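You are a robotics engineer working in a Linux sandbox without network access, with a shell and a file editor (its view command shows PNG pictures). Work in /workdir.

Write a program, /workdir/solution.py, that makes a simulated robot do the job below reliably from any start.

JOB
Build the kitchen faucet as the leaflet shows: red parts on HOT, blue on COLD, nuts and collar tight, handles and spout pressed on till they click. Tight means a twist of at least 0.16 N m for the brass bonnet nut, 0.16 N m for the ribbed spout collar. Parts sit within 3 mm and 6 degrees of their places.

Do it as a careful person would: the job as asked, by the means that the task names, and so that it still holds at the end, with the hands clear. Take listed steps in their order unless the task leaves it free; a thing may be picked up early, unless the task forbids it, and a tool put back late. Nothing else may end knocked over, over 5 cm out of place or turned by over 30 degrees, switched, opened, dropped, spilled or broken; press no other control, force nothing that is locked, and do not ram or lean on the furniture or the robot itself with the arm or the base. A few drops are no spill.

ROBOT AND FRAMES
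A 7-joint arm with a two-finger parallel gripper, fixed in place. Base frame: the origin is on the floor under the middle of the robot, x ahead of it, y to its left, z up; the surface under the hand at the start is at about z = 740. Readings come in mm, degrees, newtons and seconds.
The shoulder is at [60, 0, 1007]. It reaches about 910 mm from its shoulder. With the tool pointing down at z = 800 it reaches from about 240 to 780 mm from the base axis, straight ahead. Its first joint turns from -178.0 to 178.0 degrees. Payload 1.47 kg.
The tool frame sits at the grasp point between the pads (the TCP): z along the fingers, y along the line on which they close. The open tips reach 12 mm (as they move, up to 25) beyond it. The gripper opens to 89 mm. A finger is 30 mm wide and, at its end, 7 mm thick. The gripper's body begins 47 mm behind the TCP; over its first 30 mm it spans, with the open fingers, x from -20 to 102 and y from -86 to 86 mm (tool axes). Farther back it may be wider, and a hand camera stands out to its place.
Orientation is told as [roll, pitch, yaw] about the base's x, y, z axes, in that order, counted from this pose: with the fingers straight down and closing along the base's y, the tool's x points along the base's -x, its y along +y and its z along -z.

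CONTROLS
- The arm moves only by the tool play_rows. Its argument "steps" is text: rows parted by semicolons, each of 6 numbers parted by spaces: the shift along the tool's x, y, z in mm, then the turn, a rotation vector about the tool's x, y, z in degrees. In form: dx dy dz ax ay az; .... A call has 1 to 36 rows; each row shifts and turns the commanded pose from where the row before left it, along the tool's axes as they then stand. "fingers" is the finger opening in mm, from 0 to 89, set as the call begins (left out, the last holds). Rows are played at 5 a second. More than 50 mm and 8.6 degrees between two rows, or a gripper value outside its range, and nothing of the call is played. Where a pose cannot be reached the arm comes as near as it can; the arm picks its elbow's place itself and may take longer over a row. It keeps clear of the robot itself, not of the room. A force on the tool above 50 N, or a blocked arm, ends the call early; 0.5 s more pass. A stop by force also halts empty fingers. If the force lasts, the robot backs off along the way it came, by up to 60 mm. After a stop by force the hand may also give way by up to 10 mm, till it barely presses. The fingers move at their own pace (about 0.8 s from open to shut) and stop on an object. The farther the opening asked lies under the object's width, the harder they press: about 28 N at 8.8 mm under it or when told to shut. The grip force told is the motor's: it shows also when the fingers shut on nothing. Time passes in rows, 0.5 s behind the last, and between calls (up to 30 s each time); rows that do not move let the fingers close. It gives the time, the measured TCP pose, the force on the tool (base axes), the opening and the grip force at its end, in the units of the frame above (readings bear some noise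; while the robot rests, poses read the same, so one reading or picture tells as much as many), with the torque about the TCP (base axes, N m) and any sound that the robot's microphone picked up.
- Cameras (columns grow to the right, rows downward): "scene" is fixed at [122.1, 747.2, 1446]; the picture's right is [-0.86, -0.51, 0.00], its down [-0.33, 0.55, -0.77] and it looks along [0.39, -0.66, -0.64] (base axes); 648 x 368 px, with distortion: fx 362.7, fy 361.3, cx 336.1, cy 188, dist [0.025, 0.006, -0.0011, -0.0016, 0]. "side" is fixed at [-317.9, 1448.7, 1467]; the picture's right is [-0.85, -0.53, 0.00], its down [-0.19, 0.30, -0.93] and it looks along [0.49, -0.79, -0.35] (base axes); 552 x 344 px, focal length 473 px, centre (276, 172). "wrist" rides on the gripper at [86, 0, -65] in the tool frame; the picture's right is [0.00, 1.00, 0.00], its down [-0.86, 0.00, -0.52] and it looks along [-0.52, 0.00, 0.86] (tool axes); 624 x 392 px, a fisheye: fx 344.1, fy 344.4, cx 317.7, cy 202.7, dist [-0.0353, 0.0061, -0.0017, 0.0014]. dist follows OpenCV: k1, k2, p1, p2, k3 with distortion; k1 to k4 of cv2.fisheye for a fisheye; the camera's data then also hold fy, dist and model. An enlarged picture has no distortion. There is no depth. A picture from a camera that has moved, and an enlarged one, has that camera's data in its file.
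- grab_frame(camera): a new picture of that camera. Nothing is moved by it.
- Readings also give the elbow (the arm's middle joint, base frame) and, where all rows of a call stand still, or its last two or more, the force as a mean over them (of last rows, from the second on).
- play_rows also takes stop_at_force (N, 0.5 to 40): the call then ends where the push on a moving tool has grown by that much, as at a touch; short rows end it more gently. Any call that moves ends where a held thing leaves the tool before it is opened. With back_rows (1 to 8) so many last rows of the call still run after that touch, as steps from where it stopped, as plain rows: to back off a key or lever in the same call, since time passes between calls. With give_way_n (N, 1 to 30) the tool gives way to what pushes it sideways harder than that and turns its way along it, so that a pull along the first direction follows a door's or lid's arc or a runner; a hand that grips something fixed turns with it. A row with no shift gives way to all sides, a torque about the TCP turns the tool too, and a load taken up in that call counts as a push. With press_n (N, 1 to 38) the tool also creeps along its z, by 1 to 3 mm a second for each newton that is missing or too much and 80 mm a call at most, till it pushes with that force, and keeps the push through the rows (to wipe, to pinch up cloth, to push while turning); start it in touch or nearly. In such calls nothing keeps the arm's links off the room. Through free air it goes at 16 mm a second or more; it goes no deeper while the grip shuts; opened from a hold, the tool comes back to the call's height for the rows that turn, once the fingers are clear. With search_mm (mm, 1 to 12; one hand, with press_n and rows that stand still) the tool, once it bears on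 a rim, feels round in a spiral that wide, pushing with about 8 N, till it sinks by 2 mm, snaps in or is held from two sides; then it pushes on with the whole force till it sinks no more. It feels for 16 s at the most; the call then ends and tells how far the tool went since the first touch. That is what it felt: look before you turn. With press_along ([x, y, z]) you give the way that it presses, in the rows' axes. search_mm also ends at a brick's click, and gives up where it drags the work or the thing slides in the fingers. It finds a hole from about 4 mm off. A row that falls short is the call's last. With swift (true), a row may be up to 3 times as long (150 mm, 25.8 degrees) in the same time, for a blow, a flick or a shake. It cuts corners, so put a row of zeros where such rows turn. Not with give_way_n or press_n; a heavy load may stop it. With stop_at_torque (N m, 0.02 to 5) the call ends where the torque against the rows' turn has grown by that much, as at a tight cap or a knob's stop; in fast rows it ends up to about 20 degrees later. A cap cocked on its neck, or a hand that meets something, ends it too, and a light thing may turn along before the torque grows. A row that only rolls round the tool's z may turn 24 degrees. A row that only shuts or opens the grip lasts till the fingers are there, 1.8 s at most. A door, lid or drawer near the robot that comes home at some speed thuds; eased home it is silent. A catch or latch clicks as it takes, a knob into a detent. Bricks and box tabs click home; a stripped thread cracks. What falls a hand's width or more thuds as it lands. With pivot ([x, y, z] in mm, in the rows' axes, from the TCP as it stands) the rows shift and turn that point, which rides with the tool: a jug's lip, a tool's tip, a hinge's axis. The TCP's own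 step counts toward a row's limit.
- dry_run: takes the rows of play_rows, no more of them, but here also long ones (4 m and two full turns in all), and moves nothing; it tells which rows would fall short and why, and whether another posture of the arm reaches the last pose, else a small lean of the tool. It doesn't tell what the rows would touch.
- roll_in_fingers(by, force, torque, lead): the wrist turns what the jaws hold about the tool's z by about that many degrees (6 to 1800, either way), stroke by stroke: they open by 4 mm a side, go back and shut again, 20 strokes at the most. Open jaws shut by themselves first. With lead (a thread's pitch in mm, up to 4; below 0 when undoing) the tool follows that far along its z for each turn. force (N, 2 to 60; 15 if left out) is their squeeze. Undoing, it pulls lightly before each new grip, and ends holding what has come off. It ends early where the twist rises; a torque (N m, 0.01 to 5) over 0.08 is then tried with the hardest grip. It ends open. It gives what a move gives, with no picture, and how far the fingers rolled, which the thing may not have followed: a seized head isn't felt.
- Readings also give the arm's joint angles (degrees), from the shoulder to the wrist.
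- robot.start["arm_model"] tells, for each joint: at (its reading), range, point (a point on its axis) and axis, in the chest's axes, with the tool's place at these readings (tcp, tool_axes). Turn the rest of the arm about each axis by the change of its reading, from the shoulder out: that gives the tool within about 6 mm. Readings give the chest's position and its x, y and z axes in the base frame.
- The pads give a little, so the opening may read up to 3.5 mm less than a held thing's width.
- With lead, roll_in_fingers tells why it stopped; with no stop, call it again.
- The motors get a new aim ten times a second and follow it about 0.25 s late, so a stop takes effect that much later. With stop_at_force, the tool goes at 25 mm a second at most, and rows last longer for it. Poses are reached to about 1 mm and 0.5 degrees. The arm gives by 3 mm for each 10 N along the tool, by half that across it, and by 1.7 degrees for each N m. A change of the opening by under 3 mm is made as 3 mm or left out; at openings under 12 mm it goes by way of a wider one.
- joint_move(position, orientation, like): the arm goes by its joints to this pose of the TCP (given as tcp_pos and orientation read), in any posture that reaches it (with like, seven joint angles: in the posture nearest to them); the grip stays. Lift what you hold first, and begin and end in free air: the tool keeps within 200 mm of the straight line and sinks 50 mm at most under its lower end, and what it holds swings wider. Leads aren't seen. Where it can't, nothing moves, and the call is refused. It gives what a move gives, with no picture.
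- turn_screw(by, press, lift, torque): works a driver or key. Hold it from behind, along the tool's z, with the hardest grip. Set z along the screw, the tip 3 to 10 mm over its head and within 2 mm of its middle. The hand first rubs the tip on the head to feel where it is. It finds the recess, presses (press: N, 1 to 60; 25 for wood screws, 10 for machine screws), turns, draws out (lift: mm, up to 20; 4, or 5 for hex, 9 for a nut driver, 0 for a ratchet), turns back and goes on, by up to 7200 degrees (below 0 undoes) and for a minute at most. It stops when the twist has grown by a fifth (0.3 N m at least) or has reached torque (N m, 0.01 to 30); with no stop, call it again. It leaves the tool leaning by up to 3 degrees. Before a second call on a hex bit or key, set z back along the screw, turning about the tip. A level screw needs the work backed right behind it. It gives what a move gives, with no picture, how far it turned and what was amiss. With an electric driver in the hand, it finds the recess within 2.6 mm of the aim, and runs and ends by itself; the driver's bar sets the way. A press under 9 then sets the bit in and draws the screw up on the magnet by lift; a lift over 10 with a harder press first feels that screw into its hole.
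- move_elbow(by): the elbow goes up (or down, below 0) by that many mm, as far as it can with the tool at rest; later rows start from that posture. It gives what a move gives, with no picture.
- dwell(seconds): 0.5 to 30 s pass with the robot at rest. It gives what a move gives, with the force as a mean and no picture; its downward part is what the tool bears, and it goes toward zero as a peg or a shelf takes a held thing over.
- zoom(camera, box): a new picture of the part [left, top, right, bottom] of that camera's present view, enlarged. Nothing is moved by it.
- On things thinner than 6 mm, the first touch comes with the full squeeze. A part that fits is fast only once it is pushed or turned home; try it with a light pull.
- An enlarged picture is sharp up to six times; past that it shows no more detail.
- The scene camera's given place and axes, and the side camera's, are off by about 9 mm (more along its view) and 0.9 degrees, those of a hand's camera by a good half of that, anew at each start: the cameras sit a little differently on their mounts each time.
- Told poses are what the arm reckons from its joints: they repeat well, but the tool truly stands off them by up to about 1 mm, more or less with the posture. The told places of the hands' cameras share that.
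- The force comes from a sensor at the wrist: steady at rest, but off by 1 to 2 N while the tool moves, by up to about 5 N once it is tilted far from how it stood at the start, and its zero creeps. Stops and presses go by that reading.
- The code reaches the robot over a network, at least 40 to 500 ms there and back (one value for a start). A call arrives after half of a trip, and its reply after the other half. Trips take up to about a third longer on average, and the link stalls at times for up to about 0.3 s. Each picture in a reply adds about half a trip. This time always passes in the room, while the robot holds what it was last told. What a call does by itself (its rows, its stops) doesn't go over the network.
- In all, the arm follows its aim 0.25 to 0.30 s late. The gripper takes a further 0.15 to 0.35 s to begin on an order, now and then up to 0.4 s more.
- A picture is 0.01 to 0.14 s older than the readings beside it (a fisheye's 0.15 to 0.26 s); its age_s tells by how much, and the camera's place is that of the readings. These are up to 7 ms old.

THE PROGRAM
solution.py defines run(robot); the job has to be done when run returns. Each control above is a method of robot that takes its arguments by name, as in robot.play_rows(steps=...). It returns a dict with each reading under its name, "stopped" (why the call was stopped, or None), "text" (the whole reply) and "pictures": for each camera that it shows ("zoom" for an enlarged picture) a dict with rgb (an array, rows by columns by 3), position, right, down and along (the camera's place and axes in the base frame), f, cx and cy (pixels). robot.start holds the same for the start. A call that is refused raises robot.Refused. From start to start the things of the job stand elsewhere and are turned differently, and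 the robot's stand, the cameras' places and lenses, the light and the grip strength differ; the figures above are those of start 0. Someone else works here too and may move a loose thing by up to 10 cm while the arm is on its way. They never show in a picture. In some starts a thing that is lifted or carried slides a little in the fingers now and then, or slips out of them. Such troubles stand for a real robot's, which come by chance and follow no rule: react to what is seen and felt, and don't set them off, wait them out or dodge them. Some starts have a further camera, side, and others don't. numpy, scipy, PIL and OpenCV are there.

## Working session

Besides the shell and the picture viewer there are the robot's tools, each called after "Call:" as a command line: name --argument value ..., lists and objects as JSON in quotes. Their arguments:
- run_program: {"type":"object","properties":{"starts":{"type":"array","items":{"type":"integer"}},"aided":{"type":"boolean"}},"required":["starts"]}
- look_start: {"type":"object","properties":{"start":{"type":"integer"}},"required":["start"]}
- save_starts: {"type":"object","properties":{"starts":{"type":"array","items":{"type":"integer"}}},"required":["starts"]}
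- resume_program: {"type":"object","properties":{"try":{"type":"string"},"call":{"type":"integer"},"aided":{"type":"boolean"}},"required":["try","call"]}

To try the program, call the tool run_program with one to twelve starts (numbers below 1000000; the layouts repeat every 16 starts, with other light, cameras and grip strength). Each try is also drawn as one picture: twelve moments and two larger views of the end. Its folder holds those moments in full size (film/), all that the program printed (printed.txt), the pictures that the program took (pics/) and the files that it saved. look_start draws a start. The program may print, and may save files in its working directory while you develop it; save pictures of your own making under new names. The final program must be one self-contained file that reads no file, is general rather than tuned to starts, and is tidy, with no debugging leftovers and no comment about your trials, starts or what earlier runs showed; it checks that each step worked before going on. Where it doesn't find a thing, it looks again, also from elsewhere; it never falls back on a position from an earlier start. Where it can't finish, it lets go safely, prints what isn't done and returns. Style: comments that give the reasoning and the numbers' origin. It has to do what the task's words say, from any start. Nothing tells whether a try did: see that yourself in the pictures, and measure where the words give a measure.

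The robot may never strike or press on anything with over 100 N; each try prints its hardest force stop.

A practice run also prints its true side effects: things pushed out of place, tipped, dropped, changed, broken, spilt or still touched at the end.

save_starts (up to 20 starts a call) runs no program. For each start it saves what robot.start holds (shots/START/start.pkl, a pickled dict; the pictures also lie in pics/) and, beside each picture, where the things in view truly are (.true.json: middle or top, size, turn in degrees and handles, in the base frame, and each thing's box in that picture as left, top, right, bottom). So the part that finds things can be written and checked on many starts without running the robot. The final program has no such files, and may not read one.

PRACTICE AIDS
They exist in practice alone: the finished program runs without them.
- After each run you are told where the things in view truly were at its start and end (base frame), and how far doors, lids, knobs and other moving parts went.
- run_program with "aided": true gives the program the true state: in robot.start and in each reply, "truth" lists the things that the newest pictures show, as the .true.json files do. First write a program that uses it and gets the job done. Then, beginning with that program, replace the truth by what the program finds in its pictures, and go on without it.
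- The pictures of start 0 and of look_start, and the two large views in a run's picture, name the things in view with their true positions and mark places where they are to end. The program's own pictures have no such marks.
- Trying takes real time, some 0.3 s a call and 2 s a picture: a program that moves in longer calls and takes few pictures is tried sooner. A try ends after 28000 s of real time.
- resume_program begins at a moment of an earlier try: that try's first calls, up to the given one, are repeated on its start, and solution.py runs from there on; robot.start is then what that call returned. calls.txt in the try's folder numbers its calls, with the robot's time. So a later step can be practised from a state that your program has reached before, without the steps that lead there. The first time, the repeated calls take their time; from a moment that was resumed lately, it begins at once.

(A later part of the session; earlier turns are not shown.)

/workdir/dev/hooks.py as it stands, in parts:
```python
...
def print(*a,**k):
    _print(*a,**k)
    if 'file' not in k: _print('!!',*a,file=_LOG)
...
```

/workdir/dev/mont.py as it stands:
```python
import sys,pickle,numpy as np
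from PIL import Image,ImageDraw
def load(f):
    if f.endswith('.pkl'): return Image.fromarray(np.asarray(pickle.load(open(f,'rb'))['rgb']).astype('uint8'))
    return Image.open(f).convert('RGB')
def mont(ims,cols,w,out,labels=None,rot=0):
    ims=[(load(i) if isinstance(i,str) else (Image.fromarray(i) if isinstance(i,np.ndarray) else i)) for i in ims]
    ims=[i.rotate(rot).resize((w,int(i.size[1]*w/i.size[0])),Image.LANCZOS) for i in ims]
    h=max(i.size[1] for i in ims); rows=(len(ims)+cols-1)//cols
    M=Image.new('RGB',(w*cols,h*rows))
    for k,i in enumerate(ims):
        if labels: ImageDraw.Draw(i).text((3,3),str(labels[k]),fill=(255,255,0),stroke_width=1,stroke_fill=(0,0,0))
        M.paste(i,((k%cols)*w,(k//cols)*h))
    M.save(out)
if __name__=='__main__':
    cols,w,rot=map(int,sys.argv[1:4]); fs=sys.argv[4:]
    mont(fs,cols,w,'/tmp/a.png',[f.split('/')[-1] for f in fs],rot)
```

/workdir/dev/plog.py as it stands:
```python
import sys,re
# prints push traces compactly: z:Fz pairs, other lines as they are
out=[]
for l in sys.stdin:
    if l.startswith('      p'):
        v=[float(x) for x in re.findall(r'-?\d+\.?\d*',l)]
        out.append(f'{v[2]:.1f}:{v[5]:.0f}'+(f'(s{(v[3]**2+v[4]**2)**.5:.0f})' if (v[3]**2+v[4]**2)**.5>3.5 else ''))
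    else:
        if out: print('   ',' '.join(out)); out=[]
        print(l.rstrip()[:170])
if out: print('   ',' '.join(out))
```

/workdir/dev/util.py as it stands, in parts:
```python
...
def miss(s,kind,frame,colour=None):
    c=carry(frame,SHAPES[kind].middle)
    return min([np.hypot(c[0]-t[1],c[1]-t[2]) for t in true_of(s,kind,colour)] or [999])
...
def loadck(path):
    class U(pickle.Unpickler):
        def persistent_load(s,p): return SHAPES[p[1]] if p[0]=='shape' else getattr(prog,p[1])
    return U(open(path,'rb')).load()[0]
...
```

Call:
run_program --starts '[38,44,45,46,47,48,51,55,62,54]' --aided true

```text
start 38: the program ran to its end; ended at 511 s after 273 calls; force stops 0; side effects: none; picture: runs/030_start38/film.png
truly, at the start (base frame, mm): chrome deck plate middle [293.0, 425.0, 746.0], turned -18.0 degrees; red valve cartridge middle [410.0, 243.0, 771.0], turned 175.0 degrees; chrome bell cover middle [37.0, 588.0, 758.0], turned -64.0 degrees; chrome bell cover middle [194.0, 637.0, 758.0], turned -102.0 degrees; brass bonnet nut middle [135.0, 561.0, 747.0], turned 178.0 degrees; brass bonnet nut middle [184.0, 796.0, 747.0], turned -156.0 degrees; red cross handle middle [564.0, 239.0, 756.0], turned 175.0 degrees; blue cross handle middle [650.0, 414.0, 756.0], turned 108.0 degrees; ribbed spout collar middle [357.0, 650.0, 755.0], turned -82.0 degrees; gooseneck spout middle [624.0, 310.0, 847.0], turned 45.0 degrees
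truly, at the end (base frame, mm): chrome deck plate middle [293.0, 425.0, 746.0], turned -18.0 degrees; red valve cartridge middle [410.0, 243.0, 771.0], turned 175.0 degrees; chrome bell cover middle [37.0, 588.0, 758.0], turned -64.0 degrees; blue valve cartridge middle [536.0, 473.0, 771.0], turned 70.0 degrees; chrome bell cover middle [194.0, 637.0, 758.0], turned -102.0 degrees; brass bonnet nut middle [135.0, 561.0, 747.0], turned 178.0 degrees; brass bonnet nut middle [184.0, 796.0, 747.0], turned -156.0 degrees; red cross handle middle [564.0, 239.0, 756.0], turned 175.0 degrees; blue cross handle middle [650.0, 414.0, 756.0], turned 108.0 degrees; ribbed spout collar middle [357.0, 650.0, 755.0], turned -82.0 degrees; gooseneck spout middle [624.0, 310.0, 847.0], turned 45.0 degrees
plate: the hand met something on its way to the plate
plate: the hand met something on its way to the plate
plate: the hand met something on its way to the plate
plate: the hand met something on its way to the plate
plate: the hand met something on its way to the plate
plate: the hand met something on its way to the plate
plate: the hand met something on its way to the plate
plate: the hand met something on its way to the plate
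stopped: the hand met something on its way to the plate
not done: plate, red cartridge, blue cartridge, nut, nut, collar, bell, bell, spout, red handle, blue handle

start 44: the program ran to its end; ended at 1474 s after 1009 calls; force stops 0; side effects: none; picture: runs/030_start44/film.png
truly, at the start (base frame, mm): chrome deck plate middle [315.0, 346.0, 746.0], turned 139.0 degrees; red valve cartridge middle [657.0, 455.0, 771.0], turned -115.0 degrees; chrome bell cover middle [111.0, 565.0, 758.0], turned -169.0 degrees; blue valve cartridge middle [385.0, 191.0, 771.0], turned -179.0 degrees; chrome bell cover middle [216.0, 743.0, 758.0], turned 107.0 degrees; brass bonnet nut middle [163.0, 472.0, 747.0], turned 128.0 degrees; brass bonnet nut middle [174.0, 632.0, 747.0], turned -139.0 degrees; red cross handle middle [449.0, 162.0, 756.0], turned -60.0 degrees; blue cross handle middle [541.0, 228.0, 756.0], turned -52.0 degrees; ribbed spout collar middle [54.0, 617.0, 755.0], turned -81.0 degrees; gooseneck spout middle [588.0, 275.0, 847.0], turned 45.0 degrees
truly, at the end (base frame, mm): chrome deck plate middle [367.0, 452.0, 826.0], turned 135.0 degrees; red valve cartridge middle [296.0, 524.0, 859.0], turned -85.0 degrees; chrome bell cover middle [296.0, 525.0, 850.0], turned 160.0 degrees; blue valve cartridge middle [439.0, 381.0, 859.0], turned -179.0 degrees; chrome bell cover middle [439.0, 380.0, 850.0], turned 77.0 degrees; brass bonnet nut middle [439.0, 381.0, 853.0], turned 18.0 degrees; brass bonnet nut middle [296.0, 524.0, 853.0], turned -133.0 degrees; red cross handle middle [296.0, 524.0, 887.0], turned -134.0 degrees; blue cross handle middle [439.0, 381.0, 887.0], turned 45.0 degrees; ribbed spout collar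 middle [368.0, 453.0, 848.0], turned -112.0 degrees; gooseneck spout middle [329.0, 415.0, 936.0], turned -46.0 degrees
collar: the collar slid in the fingers
the faucet is built

start 45: the program ran to its end; ended at 4291 s after 1591 calls; force stops 0; side effects: none; picture: runs/030_start45/film.png
truly, at the start (base frame, mm): chrome deck plate middle [509.0, 40.0, 746.0], turned -117.0 degrees; red valve cartridge middle [426.0, -117.0, 771.0], turned 117.0 degrees; chrome bell cover middle [702.0, 442.0, 758.0], turned 143.0 degrees; blue valve cartridge middle [722.0, -166.0, 771.0], turned 69.0 degrees; chrome bell cover middle [470.0, 265.0, 758.0], turned -42.0 degrees; brass bonnet nut middle [554.0, 388.0, 747.0], turned -31.0 degrees; brass bonnet nut middle [544.0, 212.0, 747.0], turned 85.0 degrees; red cross handle middle [486.0, -235.0, 756.0], turned -90.0 degrees; blue cross handle middle [591.0, -227.0, 756.0], turned 28.0 degrees; ribbed spout collar middle [620.0, 306.0, 755.0], turned 57.0 degrees; gooseneck spout middle [660.0, -222.0, 847.0], turned 0.0 degrees
truly, at the end (base frame, mm): chrome deck plate middle [509.0, 40.0, 746.0], turned -117.0 degrees; red valve cartridge middle [426.0, -117.0, 771.0], turned 117.0 degrees; chrome bell cover middle [702.0, 442.0, 758.0], turned 143.0 degrees; blue valve cartridge middle [722.0, -166.0, 771.0], turned 69.0 degrees; chrome bell cover middle [470.0, 265.0, 758.0], turned -42.0 degrees; brass bonnet nut middle [554.0, 388.0, 747.0], turned -31.0 degrees; brass bonnet nut middle [544.0, 212.0, 747.0], turned 85.0 degrees; red cross handle middle [486.0, -235.0, 756.0], turned -90.0 degrees; blue cross handle middle [591.0, -227.0, 756.0], turned 28.0 degrees; ribbed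 spout collar middle [620.0, 306.0, 755.0], turned 57.0 degrees; gooseneck spout middle [660.0, -222.0, 847.0], turned 0.0 degrees
plate: not found: plate, red cartridge, bell, red handle, blue handle
plate: not found: plate, red cartridge, nut, collar, bell, red handle, blue handle
plate: no grip for the plate
plate: no grip for the plate
plate: not found: plate, collar, bell, blue handle
plate: not found: plate, nut, collar, bell, bell, red handle, blue handle
plate: not found: plate, red cartridge, nut, collar, bell, bell, red handle, blue handle
plate: not found: plate, red cartridge, blue cartridge, nut, collar, bell, bell, red handle, blue handle
stopped: not found: plate, red cartridge, blue cartridge, nut, collar, bell, bell, red handle, blue handle
not done: plate, red cartridge, blue cartridge, nut, nut, collar, bell, bell, spout, red handle, blue handle

start 46: the program ran to its end; ended at 1371 s after 883 calls; force stops 0; side effects: none; picture: runs/030_start46/film.png
truly, at the start (base frame, mm): chrome deck plate middle [448.0, 312.0, 746.0], turned 133.0 degrees; red valve cartridge middle [687.0, 141.0, 771.0], turned -4.0 degrees; chrome bell cover middle [233.0, 471.0, 758.0], turned 168.0 degrees; blue valve cartridge middle [449.0, 216.0, 771.0], turned 174.0 degrees; chrome bell cover middle [163.0, 539.0, 758.0], turned 119.0 degrees; brass bonnet nut middle [298.0, 339.0, 747.0], turned 167.0 degrees; brass bonnet nut middle [276.0, 641.0, 747.0], turned 132.0 degrees; red cross handle middle [565.0, 121.0, 756.0], turned -78.0 degrees; blue cross handle middle [786.0, 347.0, 756.0], turned 21.0 degrees; ribbed spout collar middle [309.0, 501.0, 755.0], turned -68.0 degrees; gooseneck spout middle [694.0, 239.0, 847.0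], turned 45.0 degrees
truly, at the end (base frame, mm): chrome deck plate middle [474.0, 417.0, 826.0], turned -45.0 degrees; red valve cartridge middle [402.0, 489.0, 859.0], turned 26.0 degrees; chrome bell cover middle [546.0, 346.0, 850.0], turned 143.0 degrees; blue valve cartridge middle [545.0, 346.0, 859.0], turned 174.0 degrees; chrome bell cover middle [402.0, 488.0, 850.0], turned 89.0 degrees; brass bonnet nut middle [402.0, 489.0, 852.0], turned 131.0 degrees; brass bonnet nut middle [546.0, 345.0, 852.0], turned 62.0 degrees; red cross handle middle [402.0, 489.0, 887.0], turned -136.0 degrees; blue cross handle middle [546.0, 345.0, 887.0], turned 46.0 degrees; ribbed spout collar middle [474.0, 417.0, 848.0], turned -154.0 degrees; gooseneck spout middle [435.0, 380.0, 936.0], turned -46.0 degrees
the faucet is built

start 47: the program ran to its end; ended at 1230 s after 864 calls; force stops 0; side effects: none; picture: runs/030_start47/film.png
truly, at the start (base frame, mm): chrome deck plate middle [487.0, -44.0, 746.0], turned -85.0 degrees; red valve cartridge middle [496.0, -212.0, 771.0], turned 99.0 degrees; chrome bell cover middle [454.0, 301.0, 758.0], turned -70.0 degrees; blue valve cartridge middle [417.0, -131.0, 771.0], turned 46.0 degrees; chrome bell cover middle [446.0, 207.0, 758.0], turned 128.0 degrees; brass bonnet nut middle [589.0, 215.0, 747.0], turned 67.0 degrees; brass bonnet nut middle [538.0, 280.0, 747.0], turned -1.0 degrees; red cross handle middle [676.0, -326.0, 756.0], turned 165.0 degrees; blue cross handle middle [536.0, -388.0, 756.0], turned 49.0 degrees; ribbed spout collar middle [671.0, 88.0, 755.0], turned -71.0 degrees; gooseneck spout middle [610.0, -322.0, 847.0], turned 0.0 degrees
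truly, at the end (base frame, mm): chrome deck plate middle [580.0, -40.0, 826.0], turned 90.0 degrees; red valve cartridge middle [580.0, 62.0, 859.0], turned -142.0 degrees; chrome bell cover middle [580.0, -142.0, 850.0], turned -130.0 degrees; blue valve cartridge middle [580.0, -142.0, 859.0], turned 46.0 degrees; chrome bell cover middle [579.0, 61.0, 850.0], turned 97.0 degrees; brass bonnet nut middle [580.0, 61.0, 852.0], turned 9.0 degrees; brass bonnet nut middle [580.0, -142.0, 853.0], turned -27.0 degrees; red cross handle middle [580.0, 61.0, 887.0], turned -90.0 degrees; blue cross handle middle [580.0, -142.0, 887.0], turned 0.0 degrees; ribbed spout collar middle [580.0, -40.0, 848.0], turned -99.0 degrees; gooseneck spout middle [526.0, -40.0, 936.0], turned -90.0 degrees
the faucet is built

start 48: the program ran to its end; ended at 2422 s after 1533 calls; force stops 0; side effects: none; picture: runs/030_start48/film.png
truly, at the start (base frame, mm): chrome deck plate middle [433.0, 167.0, 746.0], turned -82.0 degrees; red valve cartridge middle [355.0, 69.0, 771.0], turned -26.0 degrees; chrome bell cover middle [376.0, 374.0, 758.0], turned -144.0 degrees; blue valve cartridge middle [613.0, -22.0, 771.0], turned 2.0 degrees; chrome bell cover middle [564.0, 414.0, 758.0], turned -172.0 degrees; brass bonnet nut middle [372.0, 450.0, 747.0], turned -173.0 degrees; brass bonnet nut middle [479.0, 376.0, 747.0], turned 36.0 degrees; red cross handle middle [457.0, -76.0, 756.0], turned -117.0 degrees; blue cross handle middle [418.0, -211.0, 756.0], turned 146.0 degrees; ribbed spout collar middle [609.0, 314.0, 755.0], turned -47.0 degrees; gooseneck spout middle [560.0, -172.0, 847.0], turned 0.0 degrees
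truly, at the end (base frame, mm): chrome deck plate middle [530.0, 110.0, 826.0], turned -90.0 degrees; red valve cartridge middle [530.0, 212.0, 859.0], turned -25.0 degrees; chrome bell cover middle [530.0, 212.0, 850.0], turned -175.0 degrees; blue valve cartridge middle [530.0, 9.0, 859.0], turned 32.0 degrees; chrome bell cover middle [530.0, 8.0, 850.0], turned 158.0 degrees; brass bonnet nut middle [530.0, 8.0, 852.0], turned 117.0 degrees; brass bonnet nut middle [530.0, 211.0, 853.0], turned 1.0 degrees; red cross handle middle [457.0, -76.0, 756.0], turned -117.0 degrees; blue cross handle middle [350.0, 26.0, 756.0], turned 135.0 degrees; ribbed spout collar middle [530.0, 110.0, 848.0], turned -75.0 degrees; gooseneck spout middle [476.0, 110.0, 936.0], turned -90.0 degrees
red handle: there is no room to take the red handle
red handle: there is no room to take the red handle
red handle: there is no room to take the red handle
red handle: the blue handle slid in the fingers
red handle: there is no room to take the red handle
red handle: there is no room to take the red handle
red handle: the blue handle slipped out of the fingers
red handle: there is no room to take the red handle
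stopped: there is no room to take the red handle
not done: red handle, blue handle

start 51: the program ran to its end; ended at 643 s after 322 calls; force stops 0; side effects: none; picture: runs/030_start51/film.png
truly, at the start (base frame, mm): chrome deck plate middle [410.0, -289.0, 746.0], turned -127.0 degrees; red valve cartridge middle [460.0, -668.0, 771.0], turned -45.0 degrees; chrome bell cover middle [689.0, -88.0, 758.0], turned -1.0 degrees; blue valve cartridge middle [368.0, -452.0, 771.0], turned -87.0 degrees; chrome bell cover middle [568.0, -191.0, 758.0], turned 34.0 degrees; brass bonnet nut middle [881.0, -274.0, 747.0], turned 130.0 degrees; brass bonnet nut middle [771.0, -159.0, 747.0], turned 147.0 degrees; red cross handle middle [204.0, -472.0, 756.0], turned -13.0 degrees; blue cross handle middle [297.0, -529.0, 756.0], turned -118.0 degrees; ribbed spout collar middle [716.0, -288.0, 755.0], turned 2.0 degrees; gooseneck spout middle [345.0, -588.0, 847.0], turned -45.0 degrees
truly, at the end (base frame, mm): chrome deck plate middle [523.0, -368.0, 826.0], turned -135.0 degrees; red valve cartridge middle [466.0, -703.0, 750.0], turned 8.0 degrees; chrome bell cover middle [689.0, -88.0, 758.0], turned -1.0 degrees; blue valve cartridge middle [368.0, -452.0, 771.0], turned -87.0 degrees; chrome bell cover middle [568.0, -191.0, 758.0], turned 34.0 degrees; brass bonnet nut middle [881.0, -274.0, 747.0], turned 130.0 degrees; brass bonnet nut middle [771.0, -159.0, 747.0], turned 147.0 degrees; red cross handle middle [204.0, -472.0, 756.0], turned -13.0 degrees; blue cross handle middle [297.0, -529.0, 756.0], turned -118.0 degrees; ribbed spout collar middle [716.0, -288.0, 755.0], turned 2.0 degrees; gooseneck spout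 middle [345.0, -588.0, 847.0], turned -45.0 degrees
red cartridge: the red cartridge slid in the fingers
red cartridge: the red cartridge is not where it was
red cartridge: the red cartridge is not where it was
red cartridge: the red cartridge is not where it was
red cartridge: the red cartridge is not where it was
red cartridge: the red cartridge is not where it was
red cartridge: the red cartridge is not where it was
red cartridge: the fingers stopped at 3.0 mm, which is not the red cartridge
stopped: the fingers stopped at 3.0 mm, which is not the red cartridge
not done: red cartridge, blue cartridge, nut, nut, collar, bell, bell, spout, red handle, blue handle

start 55: the program ran to its end; ended at 1143 s after 793 calls; force stops 0; side effects: none; picture: runs/030_start55/film.png
truly, at the start (base frame, mm): chrome deck plate middle [439.0, 2.0, 746.0], turned -91.0 degrees; red valve cartridge middle [705.0, -227.0, 771.0], turned -52.0 degrees; chrome bell cover middle [585.0, 260.0, 758.0], turned -55.0 degrees; blue valve cartridge middle [659.0, -199.0, 771.0], turned -45.0 degrees; chrome bell cover middle [449.0, 353.0, 758.0], turned -97.0 degrees; brass bonnet nut middle [429.0, 271.0, 747.0], turned 173.0 degrees; brass bonnet nut middle [480.0, 207.0, 747.0], turned -143.0 degrees; red cross handle middle [357.0, -285.0, 756.0], turned 147.0 degrees; blue cross handle middle [481.0, -253.0, 756.0], turned -8.0 degrees; ribbed spout collar middle [620.0, 35.0, 755.0], turned -47.0 degrees; gooseneck spout middle [560.0, -272.0, 847.0], turned 0.0 degrees
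truly, at the end (base frame, mm): chrome deck plate middle [531.0, 10.0, 826.0], turned 90.0 degrees; red valve cartridge middle [530.0, 111.0, 859.0], turned -22.0 degrees; chrome bell cover middle [530.0, 112.0, 850.0], turned -55.0 degrees; blue valve cartridge middle [530.0, -92.0, 859.0], turned -45.0 degrees; chrome bell cover middle [530.0, -91.0, 850.0], turned -158.0 degrees; brass bonnet nut middle [530.0, 112.0, 852.0], turned 58.0 degrees; brass bonnet nut middle [530.0, -92.0, 852.0], turned 147.0 degrees; red cross handle middle [530.0, 112.0, 887.0], turned -90.0 degrees; blue cross handle middle [530.0, -92.0, 887.0], turned 90.0 degrees; ribbed spout collar middle [530.0, 10.0, 848.0], turned -48.0 degrees; gooseneck spout middle [474.0, 11.0, 935.0], turned -91.0 degrees
the faucet is built

start 62: the program ran to its end; ended at 308 s after 180 calls; force stops 0; side effects: none; picture: runs/030_start62/film.png
truly, at the start (base frame, mm): chrome deck plate middle [448.0, 312.0, 746.0], turned 133.0 degrees; red valve cartridge middle [687.0, 141.0, 771.0], turned -4.0 degrees; chrome bell cover middle [233.0, 471.0, 758.0], turned 168.0 degrees; blue valve cartridge middle [449.0, 216.0, 771.0], turned 174.0 degrees; chrome bell cover middle [163.0, 539.0, 758.0], turned 119.0 degrees; brass bonnet nut middle [298.0, 339.0, 747.0], turned 167.0 degrees; brass bonnet nut middle [276.0, 641.0, 747.0], turned 132.0 degrees; red cross handle middle [565.0, 121.0, 756.0], turned -78.0 degrees; blue cross handle middle [786.0, 347.0, 756.0], turned 21.0 degrees; ribbed spout collar middle [309.0, 501.0, 755.0], turned -68.0 degrees; gooseneck spout middle [694.0, 239.0, 847.0], turned 45.0 degrees; steel panel cover middle [48.0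, 709.0, 764.0], turned -45.0 degrees
truly, at the end (base frame, mm): chrome deck plate middle [448.0, 312.0, 746.0], turned 133.0 degrees; red valve cartridge middle [687.0, 141.0, 771.0], turned -4.0 degrees; chrome bell cover middle [233.0, 471.0, 758.0], turned 168.0 degrees; blue valve cartridge middle [450.0, 214.0, 771.0], turned 175.0 degrees; chrome bell cover middle [163.0, 539.0, 758.0], turned 119.0 degrees; brass bonnet nut middle [298.0, 339.0, 747.0], turned 167.0 degrees; brass bonnet nut middle [276.0, 641.0, 747.0], turned 132.0 degrees; red cross handle middle [565.0, 121.0, 756.0], turned -78.0 degrees; blue cross handle middle [786.0, 347.0, 756.0], turned 21.0 degrees; ribbed spout collar middle [309.0, 501.0, 755.0], turned -68.0 degrees; gooseneck spout middle [694.0, 239.0, 847.0], turned 45.0 degrees
plate: the fingers stopped at 19.6 mm, which is not the blue cartridge
plate: the fingers stopped at 19.6 mm, which is not the blue cartridge
plate: the fingers stopped at 19.6 mm, which is not the blue cartridge
plate: the fingers stopped at 19.6 mm, which is not the blue cartridge
plate: the fingers stopped at 19.6 mm, which is not the blue cartridge
plate: the fingers stopped at 19.6 mm, which is not the blue cartridge
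plate: the fingers stopped at 19.6 mm, which is not the blue cartridge
plate: the fingers stopped at 19.6 mm, which is not the blue cartridge
stopped: the fingers stopped at 19.6 mm, which is not the blue cartridge
not done: plate, red cartridge, blue cartridge, nut, nut, collar, bell, bell, spout, red handle, blue handle

start 54: the program ran to its end; ended at 2110 s after 1252 calls; force stops 0; side effects: none; picture: runs/030_start54/film.png
truly, at the start (base frame, mm): chrome deck plate middle [293.0, 425.0, 746.0], turned -18.0 degrees; red valve cartridge middle [410.0, 243.0, 771.0], turned 175.0 degrees; chrome bell cover middle [37.0, 588.0, 758.0], turned -64.0 degrees; blue valve cartridge middle [536.0, 473.0, 771.0], turned 70.0 degrees; chrome bell cover middle [194.0, 637.0, 758.0], turned -102.0 degrees; brass bonnet nut middle [135.0, 561.0, 747.0], turned 178.0 degrees; brass bonnet nut middle [184.0, 796.0, 747.0], turned -156.0 degrees; red cross handle middle [564.0, 239.0, 756.0], turned 175.0 degrees; blue cross handle middle [650.0, 414.0, 756.0], turned 108.0 degrees; ribbed spout collar middle [357.0, 650.0, 755.0], turned -82.0 degrees; gooseneck spout middle [624.0, 310.0, 847.0], turned 45.0 degrees
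truly, at the end (base frame, mm): chrome deck plate middle [404.0, 488.0, 826.0], turned 135.0 degrees; red valve cartridge middle [331.0, 560.0, 859.0], turned -155.0 degrees; chrome bell cover middle [71.0, 546.0, 758.0], turned -18.0 degrees; blue valve cartridge middle [475.0, 416.0, 859.0], turned 71.0 degrees; chrome bell cover middle [177.0, 440.0, 758.0], turned -105.0 degrees; brass bonnet nut middle [475.0, 416.0, 853.0], turned 135.0 degrees; brass bonnet nut middle [331.0, 560.0, 853.0], turned -104.0 degrees; red cross handle middle [564.0, 239.0, 756.0], turned 175.0 degrees; blue cross handle middle [650.0, 414.0, 756.0], turned 108.0 degrees; ribbed spout collar middle [357.0, 650.0, 755.0], turned -82.0 degrees; gooseneck spout middle [624.0, 310.0, 847.0], turned 45.0 degrees
collar: there is no room to take the collar
collar: the bell is not where it was
collar: no grip for the bell
collar: the fingers stopped at 42.9 mm, which is not the bell
collar: there is no room to take the collar
collar: there is no room to take the collar
collar: there is no room to take the collar
collar: there is no room to take the collar
stopped: there is no room to take the collar
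not done: collar, bell, bell, spout, red handle, blue handle
```

```bash
cd /workdir; for s in 38 45 62; do echo == $s; grep -v '^      q' runs/030_start$s/log.txt | python3 dev/plog.py | cut -c1-210 | head -19; done; grep -h 'close cal' runs/030*/log.txt | cut -c1-150
```

```text
== 38
unwind [-56.   0. 117.  84.  -0.  96.  65.] 44.5
unwind [-86.   0. 141.  84.  -0.  96. 120.] 58.0
lens [-0.34 -0.63 -0.5  -0.63 -0.61 -0.5  -0.61 -0.73]
unwind [-63.  -0. 148.  83.   0.  97.  -0.] 75.2
unwind [-58.  -1. 122.  83.   1.  97.  37.] 87.7
unwind [-118.   -0.  142.   83.   -0.   97.    0.] 101.0
unwind [-111.    0.  139.   84.   -0.   96.    0.] 116.3
unwind [-88.   1. 142.  84.  -1.  96.   0.] 132.5
unwind [-62.  -0. 141.  83.   1.  97.  34.] 149.0
unwind [-78.  -0. 142.  83.   0.  97. 120.] 185.3
unwind [-76.   0. 140.  84.   0.  96.  -0.] 203.6
unwind [ -73.    0.  138.   84.   -0.   96. -120.] 221.5
unwind [-88.   0. 143.  84.   0.  96. -90.] 237.4
unwind [ -94.    0.  139.   84.   -0.   96. -120.] 253.1
unwind [-95.   0. 140.  84.   0.  96.  -0.] 270.8
unwind [-94.   0. 139.  84.  -0.  96. 120.] 287.8
close calibration 7 [  0.23   0.31 -11.86] [ 0.1  -6.27 10.4  -0.   -0.02 -0.05] [ -1.47 -13.53   3.85   0.12   0.29   0.04] [0.87]
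CK survey call 149 t 296.3 real 423
grip plate 41.7 (20, 56, 70, np.float64(35.0))
== 45
unwind [-86.   0.  98.  83.   0.  97.  66.] 50.2
lens [-0.48 -0.67 -0.56 -0.33 -0.64 -0.48 -0.63 -0.33]
close calibration 7 [ 0.08 -0.19 19.37] [ -0.59   9.55 -16.69  -0.15   0.07   0.02] [ -0.52  12.64 -17.88   0.46   0.53  -0.16] [0.87]
CK survey call 96 t 169.2 real 322
grip plate 45.4 (0, 56, 70, np.float64(15.0))
drag [-20.     0.02   0.  ] []
gone red cartridge
gone nut
close plate 28 0.43 [2.49 4.97 0.  ] 1.3
gone blue cartridge
gone collar
gone bell
gone red handle
gone blue handle
checked bell 31 [462.   259.85] 1.74
close plate 33 1.23 [1.17 2.96 0.  ] 0.0
close plate 35 1.23 [1.66 0.34 0.  ] 0.0
grip plate 27.3 (0, 56, 70, np.float64(15.0))
grip plate 27.3 (0, 56, 70, np.float64(15.0))
== 62
lens [-0.37 -0.62 -0.5  -0.47 -0.48 -0.4  -0.71 -0.42]
close calibration 7 [ -0.11  -0.06 -15.47] [-0.26 -8.54 13.28 -0.17  0.02  0.05] [ -7.25 -13.    10.19  -0.46   0.09   0.55] [0.86]
CK survey call 80 t 151.5 real 321
grip plate 32.3 (0, 56, 70, np.float64(0.0))
drag [-49.54 -49.46   0.  ] ['blue cartridge', 'nut']
moving aside blue cartridge
grip blue cartridge 0.1 (0, 16, 30, np.float64(0.0))
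close blue cartridge 27 3.17 [-0.22 -0.16  0.  ] 0.0
close blue cartridge 28 3.27 [ 0.   -0.15  0.  ] 0.0
!! plate: the fingers stopped at 19.6 mm, which is not the blue cartridge
    grasp < take < move_aside < draw_out < make_room < mount < fit_part
  ## at failure 174.3 [449.9, 215.2, 859.3] [-0.1, 0.1, -150.3] F [0.1, -0.5, 0.1] M [0.06, 0.01, 0.0] gap 29.7
grip plate 32.3 (0, 56, 70, np.float64(0.0))
drag [-49.54 -49.46   0.  ] ['blue cartridge', 'nut']
moving aside blue cartridge
grip blue cartridge 0.1 (0, 16, 30, np.float64(0.0))
close blue cartridge 30 3.17 [-0.22 -0.55  0.  ] 0.0
close blue cartridge 31 3.25 [0.2  0.18 0.  ] 0.0
!! plate: the fingers stopped at 19.6 mm, which is not the blue cartridge
close calibration 7 [  0.23   0.31 -11.86] [ 0.1  -6.27 10.4  -0.   -0.02 -0.05] [ -1.47 -13.53   3.85   0.12   0.29   0.04] [0.87]
close calibration 8 [ 0.23 -0.79 -2.05] [ 0.98 -0.82  0.65 -0.13 -0.1  -0.22] [ 3.25 -2.03 -1.52 -0.53  0.07 -0.  ] [0.81]
close calibration 7 [ 0.08 -0.19 19.37] [ -0.59   9.55 -16.69  -0.15   0.07   0.02] [ -0.52  12.64 -17.88   0.46   0.53  -0.16] [0.87]
close calibration 7 [ 0.2   0.31 -0.55] [-0.16 -0.81  0.64 -0.12  0.02  0.04] [-0.44 -2.1  10.23 -0.22 -0.3  -0.59] [0.87]
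close calibration 8 [-0.25  0.04 -0.32] [-0.14 -0.4   0.16 -0.1   0.03 -0.05] [-3.57 -2.12  0.49 -0.22  0.17 -0.19] [0.85]
close calibration 8 [ 0.04  0.13 -0.59] [-0.18 -0.82  0.52 -0.17  0.04  0.04] [-0.02 -3.95  2.52 -0.44  0.45  0.2 ] [0.84]
close calibration 7 [ 0.06 -0.12 -5.4 ] [-0.92 -3.51  4.48 -0.23  0.14  0.06] [-2.96 -7.38  0.31  0.25  0.19  0.18] [0.86]
close calibration 7 [-0.2  -0.06  0.11] [-0.45 -0.57 -0.35 -0.13  0.07  0.25] [-4.07 -0.37  0.3   0.13  0.16  0.52] [0.86]
close calibration 8 [0.19 0.08 0.25] [-0.25 -0.44 -0.14 -0.1  -0.01  0.03] [ 0.39  0.76 -7.28  0.22 -0.43 -0.47] [0.86]
close calibration 7 [ -0.11  -0.06 -15.47] [-0.26 -8.54 13.28 -0.17  0.02  0.05] [ -7.25 -13.    10.19  -0.46   0.09   0.55] [0.86]
```

```bash
cd /workdir; cat > /tmp/a.py <<'E'
import sys; sys.path.insert(0,'/workdir/dev')
from util import *
for d in sorted(glob.glob('/workdir/runs/0[23][890]_*/ck_survey.pkl')):
    b=loadck(d); s=int(d.split('start')[1].split('/')[0])
    print(d[14:25],b.deck.frame[2,3].round(1),b.arm.mount,end=' ; ')
    e=[miss(s,t.kind,t.frame,t.colour) for t in b.things[3:] if t.kind!='spout']
    print(np.round(np.median(e),1),np.round(max(e),1))
E
python3 /tmp/a.py; grep -c unwind runs/030*/log.txt
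```

```text
028_start32 820.1 [-6.06 -0.35 -1.94  0.35 -0.17 -0.23] ; 0.9 2.4
028_start35 820.1 [-2.31  0.61  1.42 -0.32 -0.07  0.58] ; 1.0 2.0
028_start37 820.7 [ 3.8  -0.24 -0.6   0.02 -0.31 -0.08] ; 0.9 1.6
028_start38 821.3 [-1.38 -7.16 -7.3  -0.    0.24  0.07] ; 0.9 1.3
028_start39 820.6 [ 0.72  1.47 -1.75 -0.38  0.41 -0.24] ; 0.7 1.8
028_start40 820.1 [-1.9   1.01  5.99 -0.47  0.41 -0.23] ; 0.9 1.5
028_start41 820.3 [-4.13 -2.51 -8.06  0.07  0.2   0.12] ; 0.8 1.4
028_start42 820.7 [-1.5   5.7   4.78  0.05  0.38 -0.43] ; 1.0 2.1
028_start43 821.3 [ 0.98  2.92  6.63 -0.55 -0.33  0.2 ] ; 1.0 1.5
028_start45 822.2 [-0.66  2.78 -2.11  0.42  0.58 -0.2 ] ; 1.3 2.0
029_start2/ 820.2 [ 1.46  3.43 -2.74 -0.46 -0.4  -0.12] ; 0.2 1.1
029_start26 821.4 [-2.86 -0.7  -1.36  0.05 -0.31 -0.53] ; 0.9 1.5
029_start38 821.0 [-1.52 -6.66 -6.79  0.25  0.31 -0.01] ; 1.1 1.5
029_start42 819.8 [-1.69  5.05  5.46 -0.02  0.42 -0.32] ; 0.9 1.2
029_start44 822.1 [ 3.84 -0.15 -4.23 -0.39 -0.16  0.2 ] ; 1.8 3.1
029_start45 821.8 [-0.32  3.01 -1.75  0.38  0.47 -0.04] ; 1.3 2.1
029_start47 820.6 [-3.51 -1.73 -0.02 -0.22  0.14 -0.16] ; 0.6 1.3
029_start49 820.6 [  1.11  -3.15 -12.44  -0.76   0.32  -0.08] ; 0.9 2.0
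029_start52 820.3 [ 0.58  3.12 -1.24  0.18 -0.16  0.03] ; 0.3 1.2
030_start38 808.4 [ -1.47 -13.53   3.85   0.12   0.29   0.04] ; 1.2 1.6
030_start44 819.0 [ 3.25 -2.03 -1.52 -0.53  0.07 -0.  ] ; 1.3 1.8
030_start45 840.0 [ -0.52  12.64 -17.88   0.46   0.53  -0.16] ; 0.8 1.0
030_start46 820.2 [-0.44 -2.1  10.23 -0.22 -0.3  -0.59] ; 0.3 1.0
030_start47 819.9 [-3.57 -2.12  0.49 -0.22  0.17 -0.19] ; 0.8 1.5
030_start48 820.5 [-0.02 -3.95  2.52 -0.44  0.45  0.2 ] ; 1.3 1.9
030_start51 815.5 [-2.96 -7.38  0.31  0.25  0.19  0.18] ; 0.9 1.9
030_start54 820.3 [-4.07 -0.37  0.3   0.13  0.16  0.52] ; 0.5 1.5
030_start55 820.8 [ 0.39  0.76 -7.28  0.22 -0.43 -0.47] ; 0.7 1.1
030_start62 805.0 [ -7.25 -13.    10.19  -0.46   0.09   0.55] ; 0.6 1.3
runs/030_start38/log.txt:25
runs/030_start44/log.txt:19
runs/030_start45/log.txt:23
runs/030_start46/log.txt:0
runs/030_start47/log.txt:0
runs/030_start48/log.txt:0
runs/030_start51/log.txt:5
runs/030_start54/log.txt:31
runs/030_start55/log.txt:0
runs/030_start62/log.txt:0
```

```bash
cd /workdir && wc -l dev/src/* && ls runs | tail -15
```

```text
   108 dev/src/10_head.py
   193 dev/src/20_solids.py
   172 dev/src/30_shapes.py
   229 dev/src/40_vision.py
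    95 dev/src/45_finding.py
   330 dev/src/50_motion.py
   267 dev/src/60_bench.py
    75 dev/src/70_grips.py
   360 dev/src/80_hand.py
   286 dev/src/90_job.py
  2115 total
029_start45
029_start46
029_start47
029_start49
029_start52
030_start38
030_start44
030_start45
030_start46
030_start47
030_start48
030_start51
030_start54
030_start55
030_start62
```

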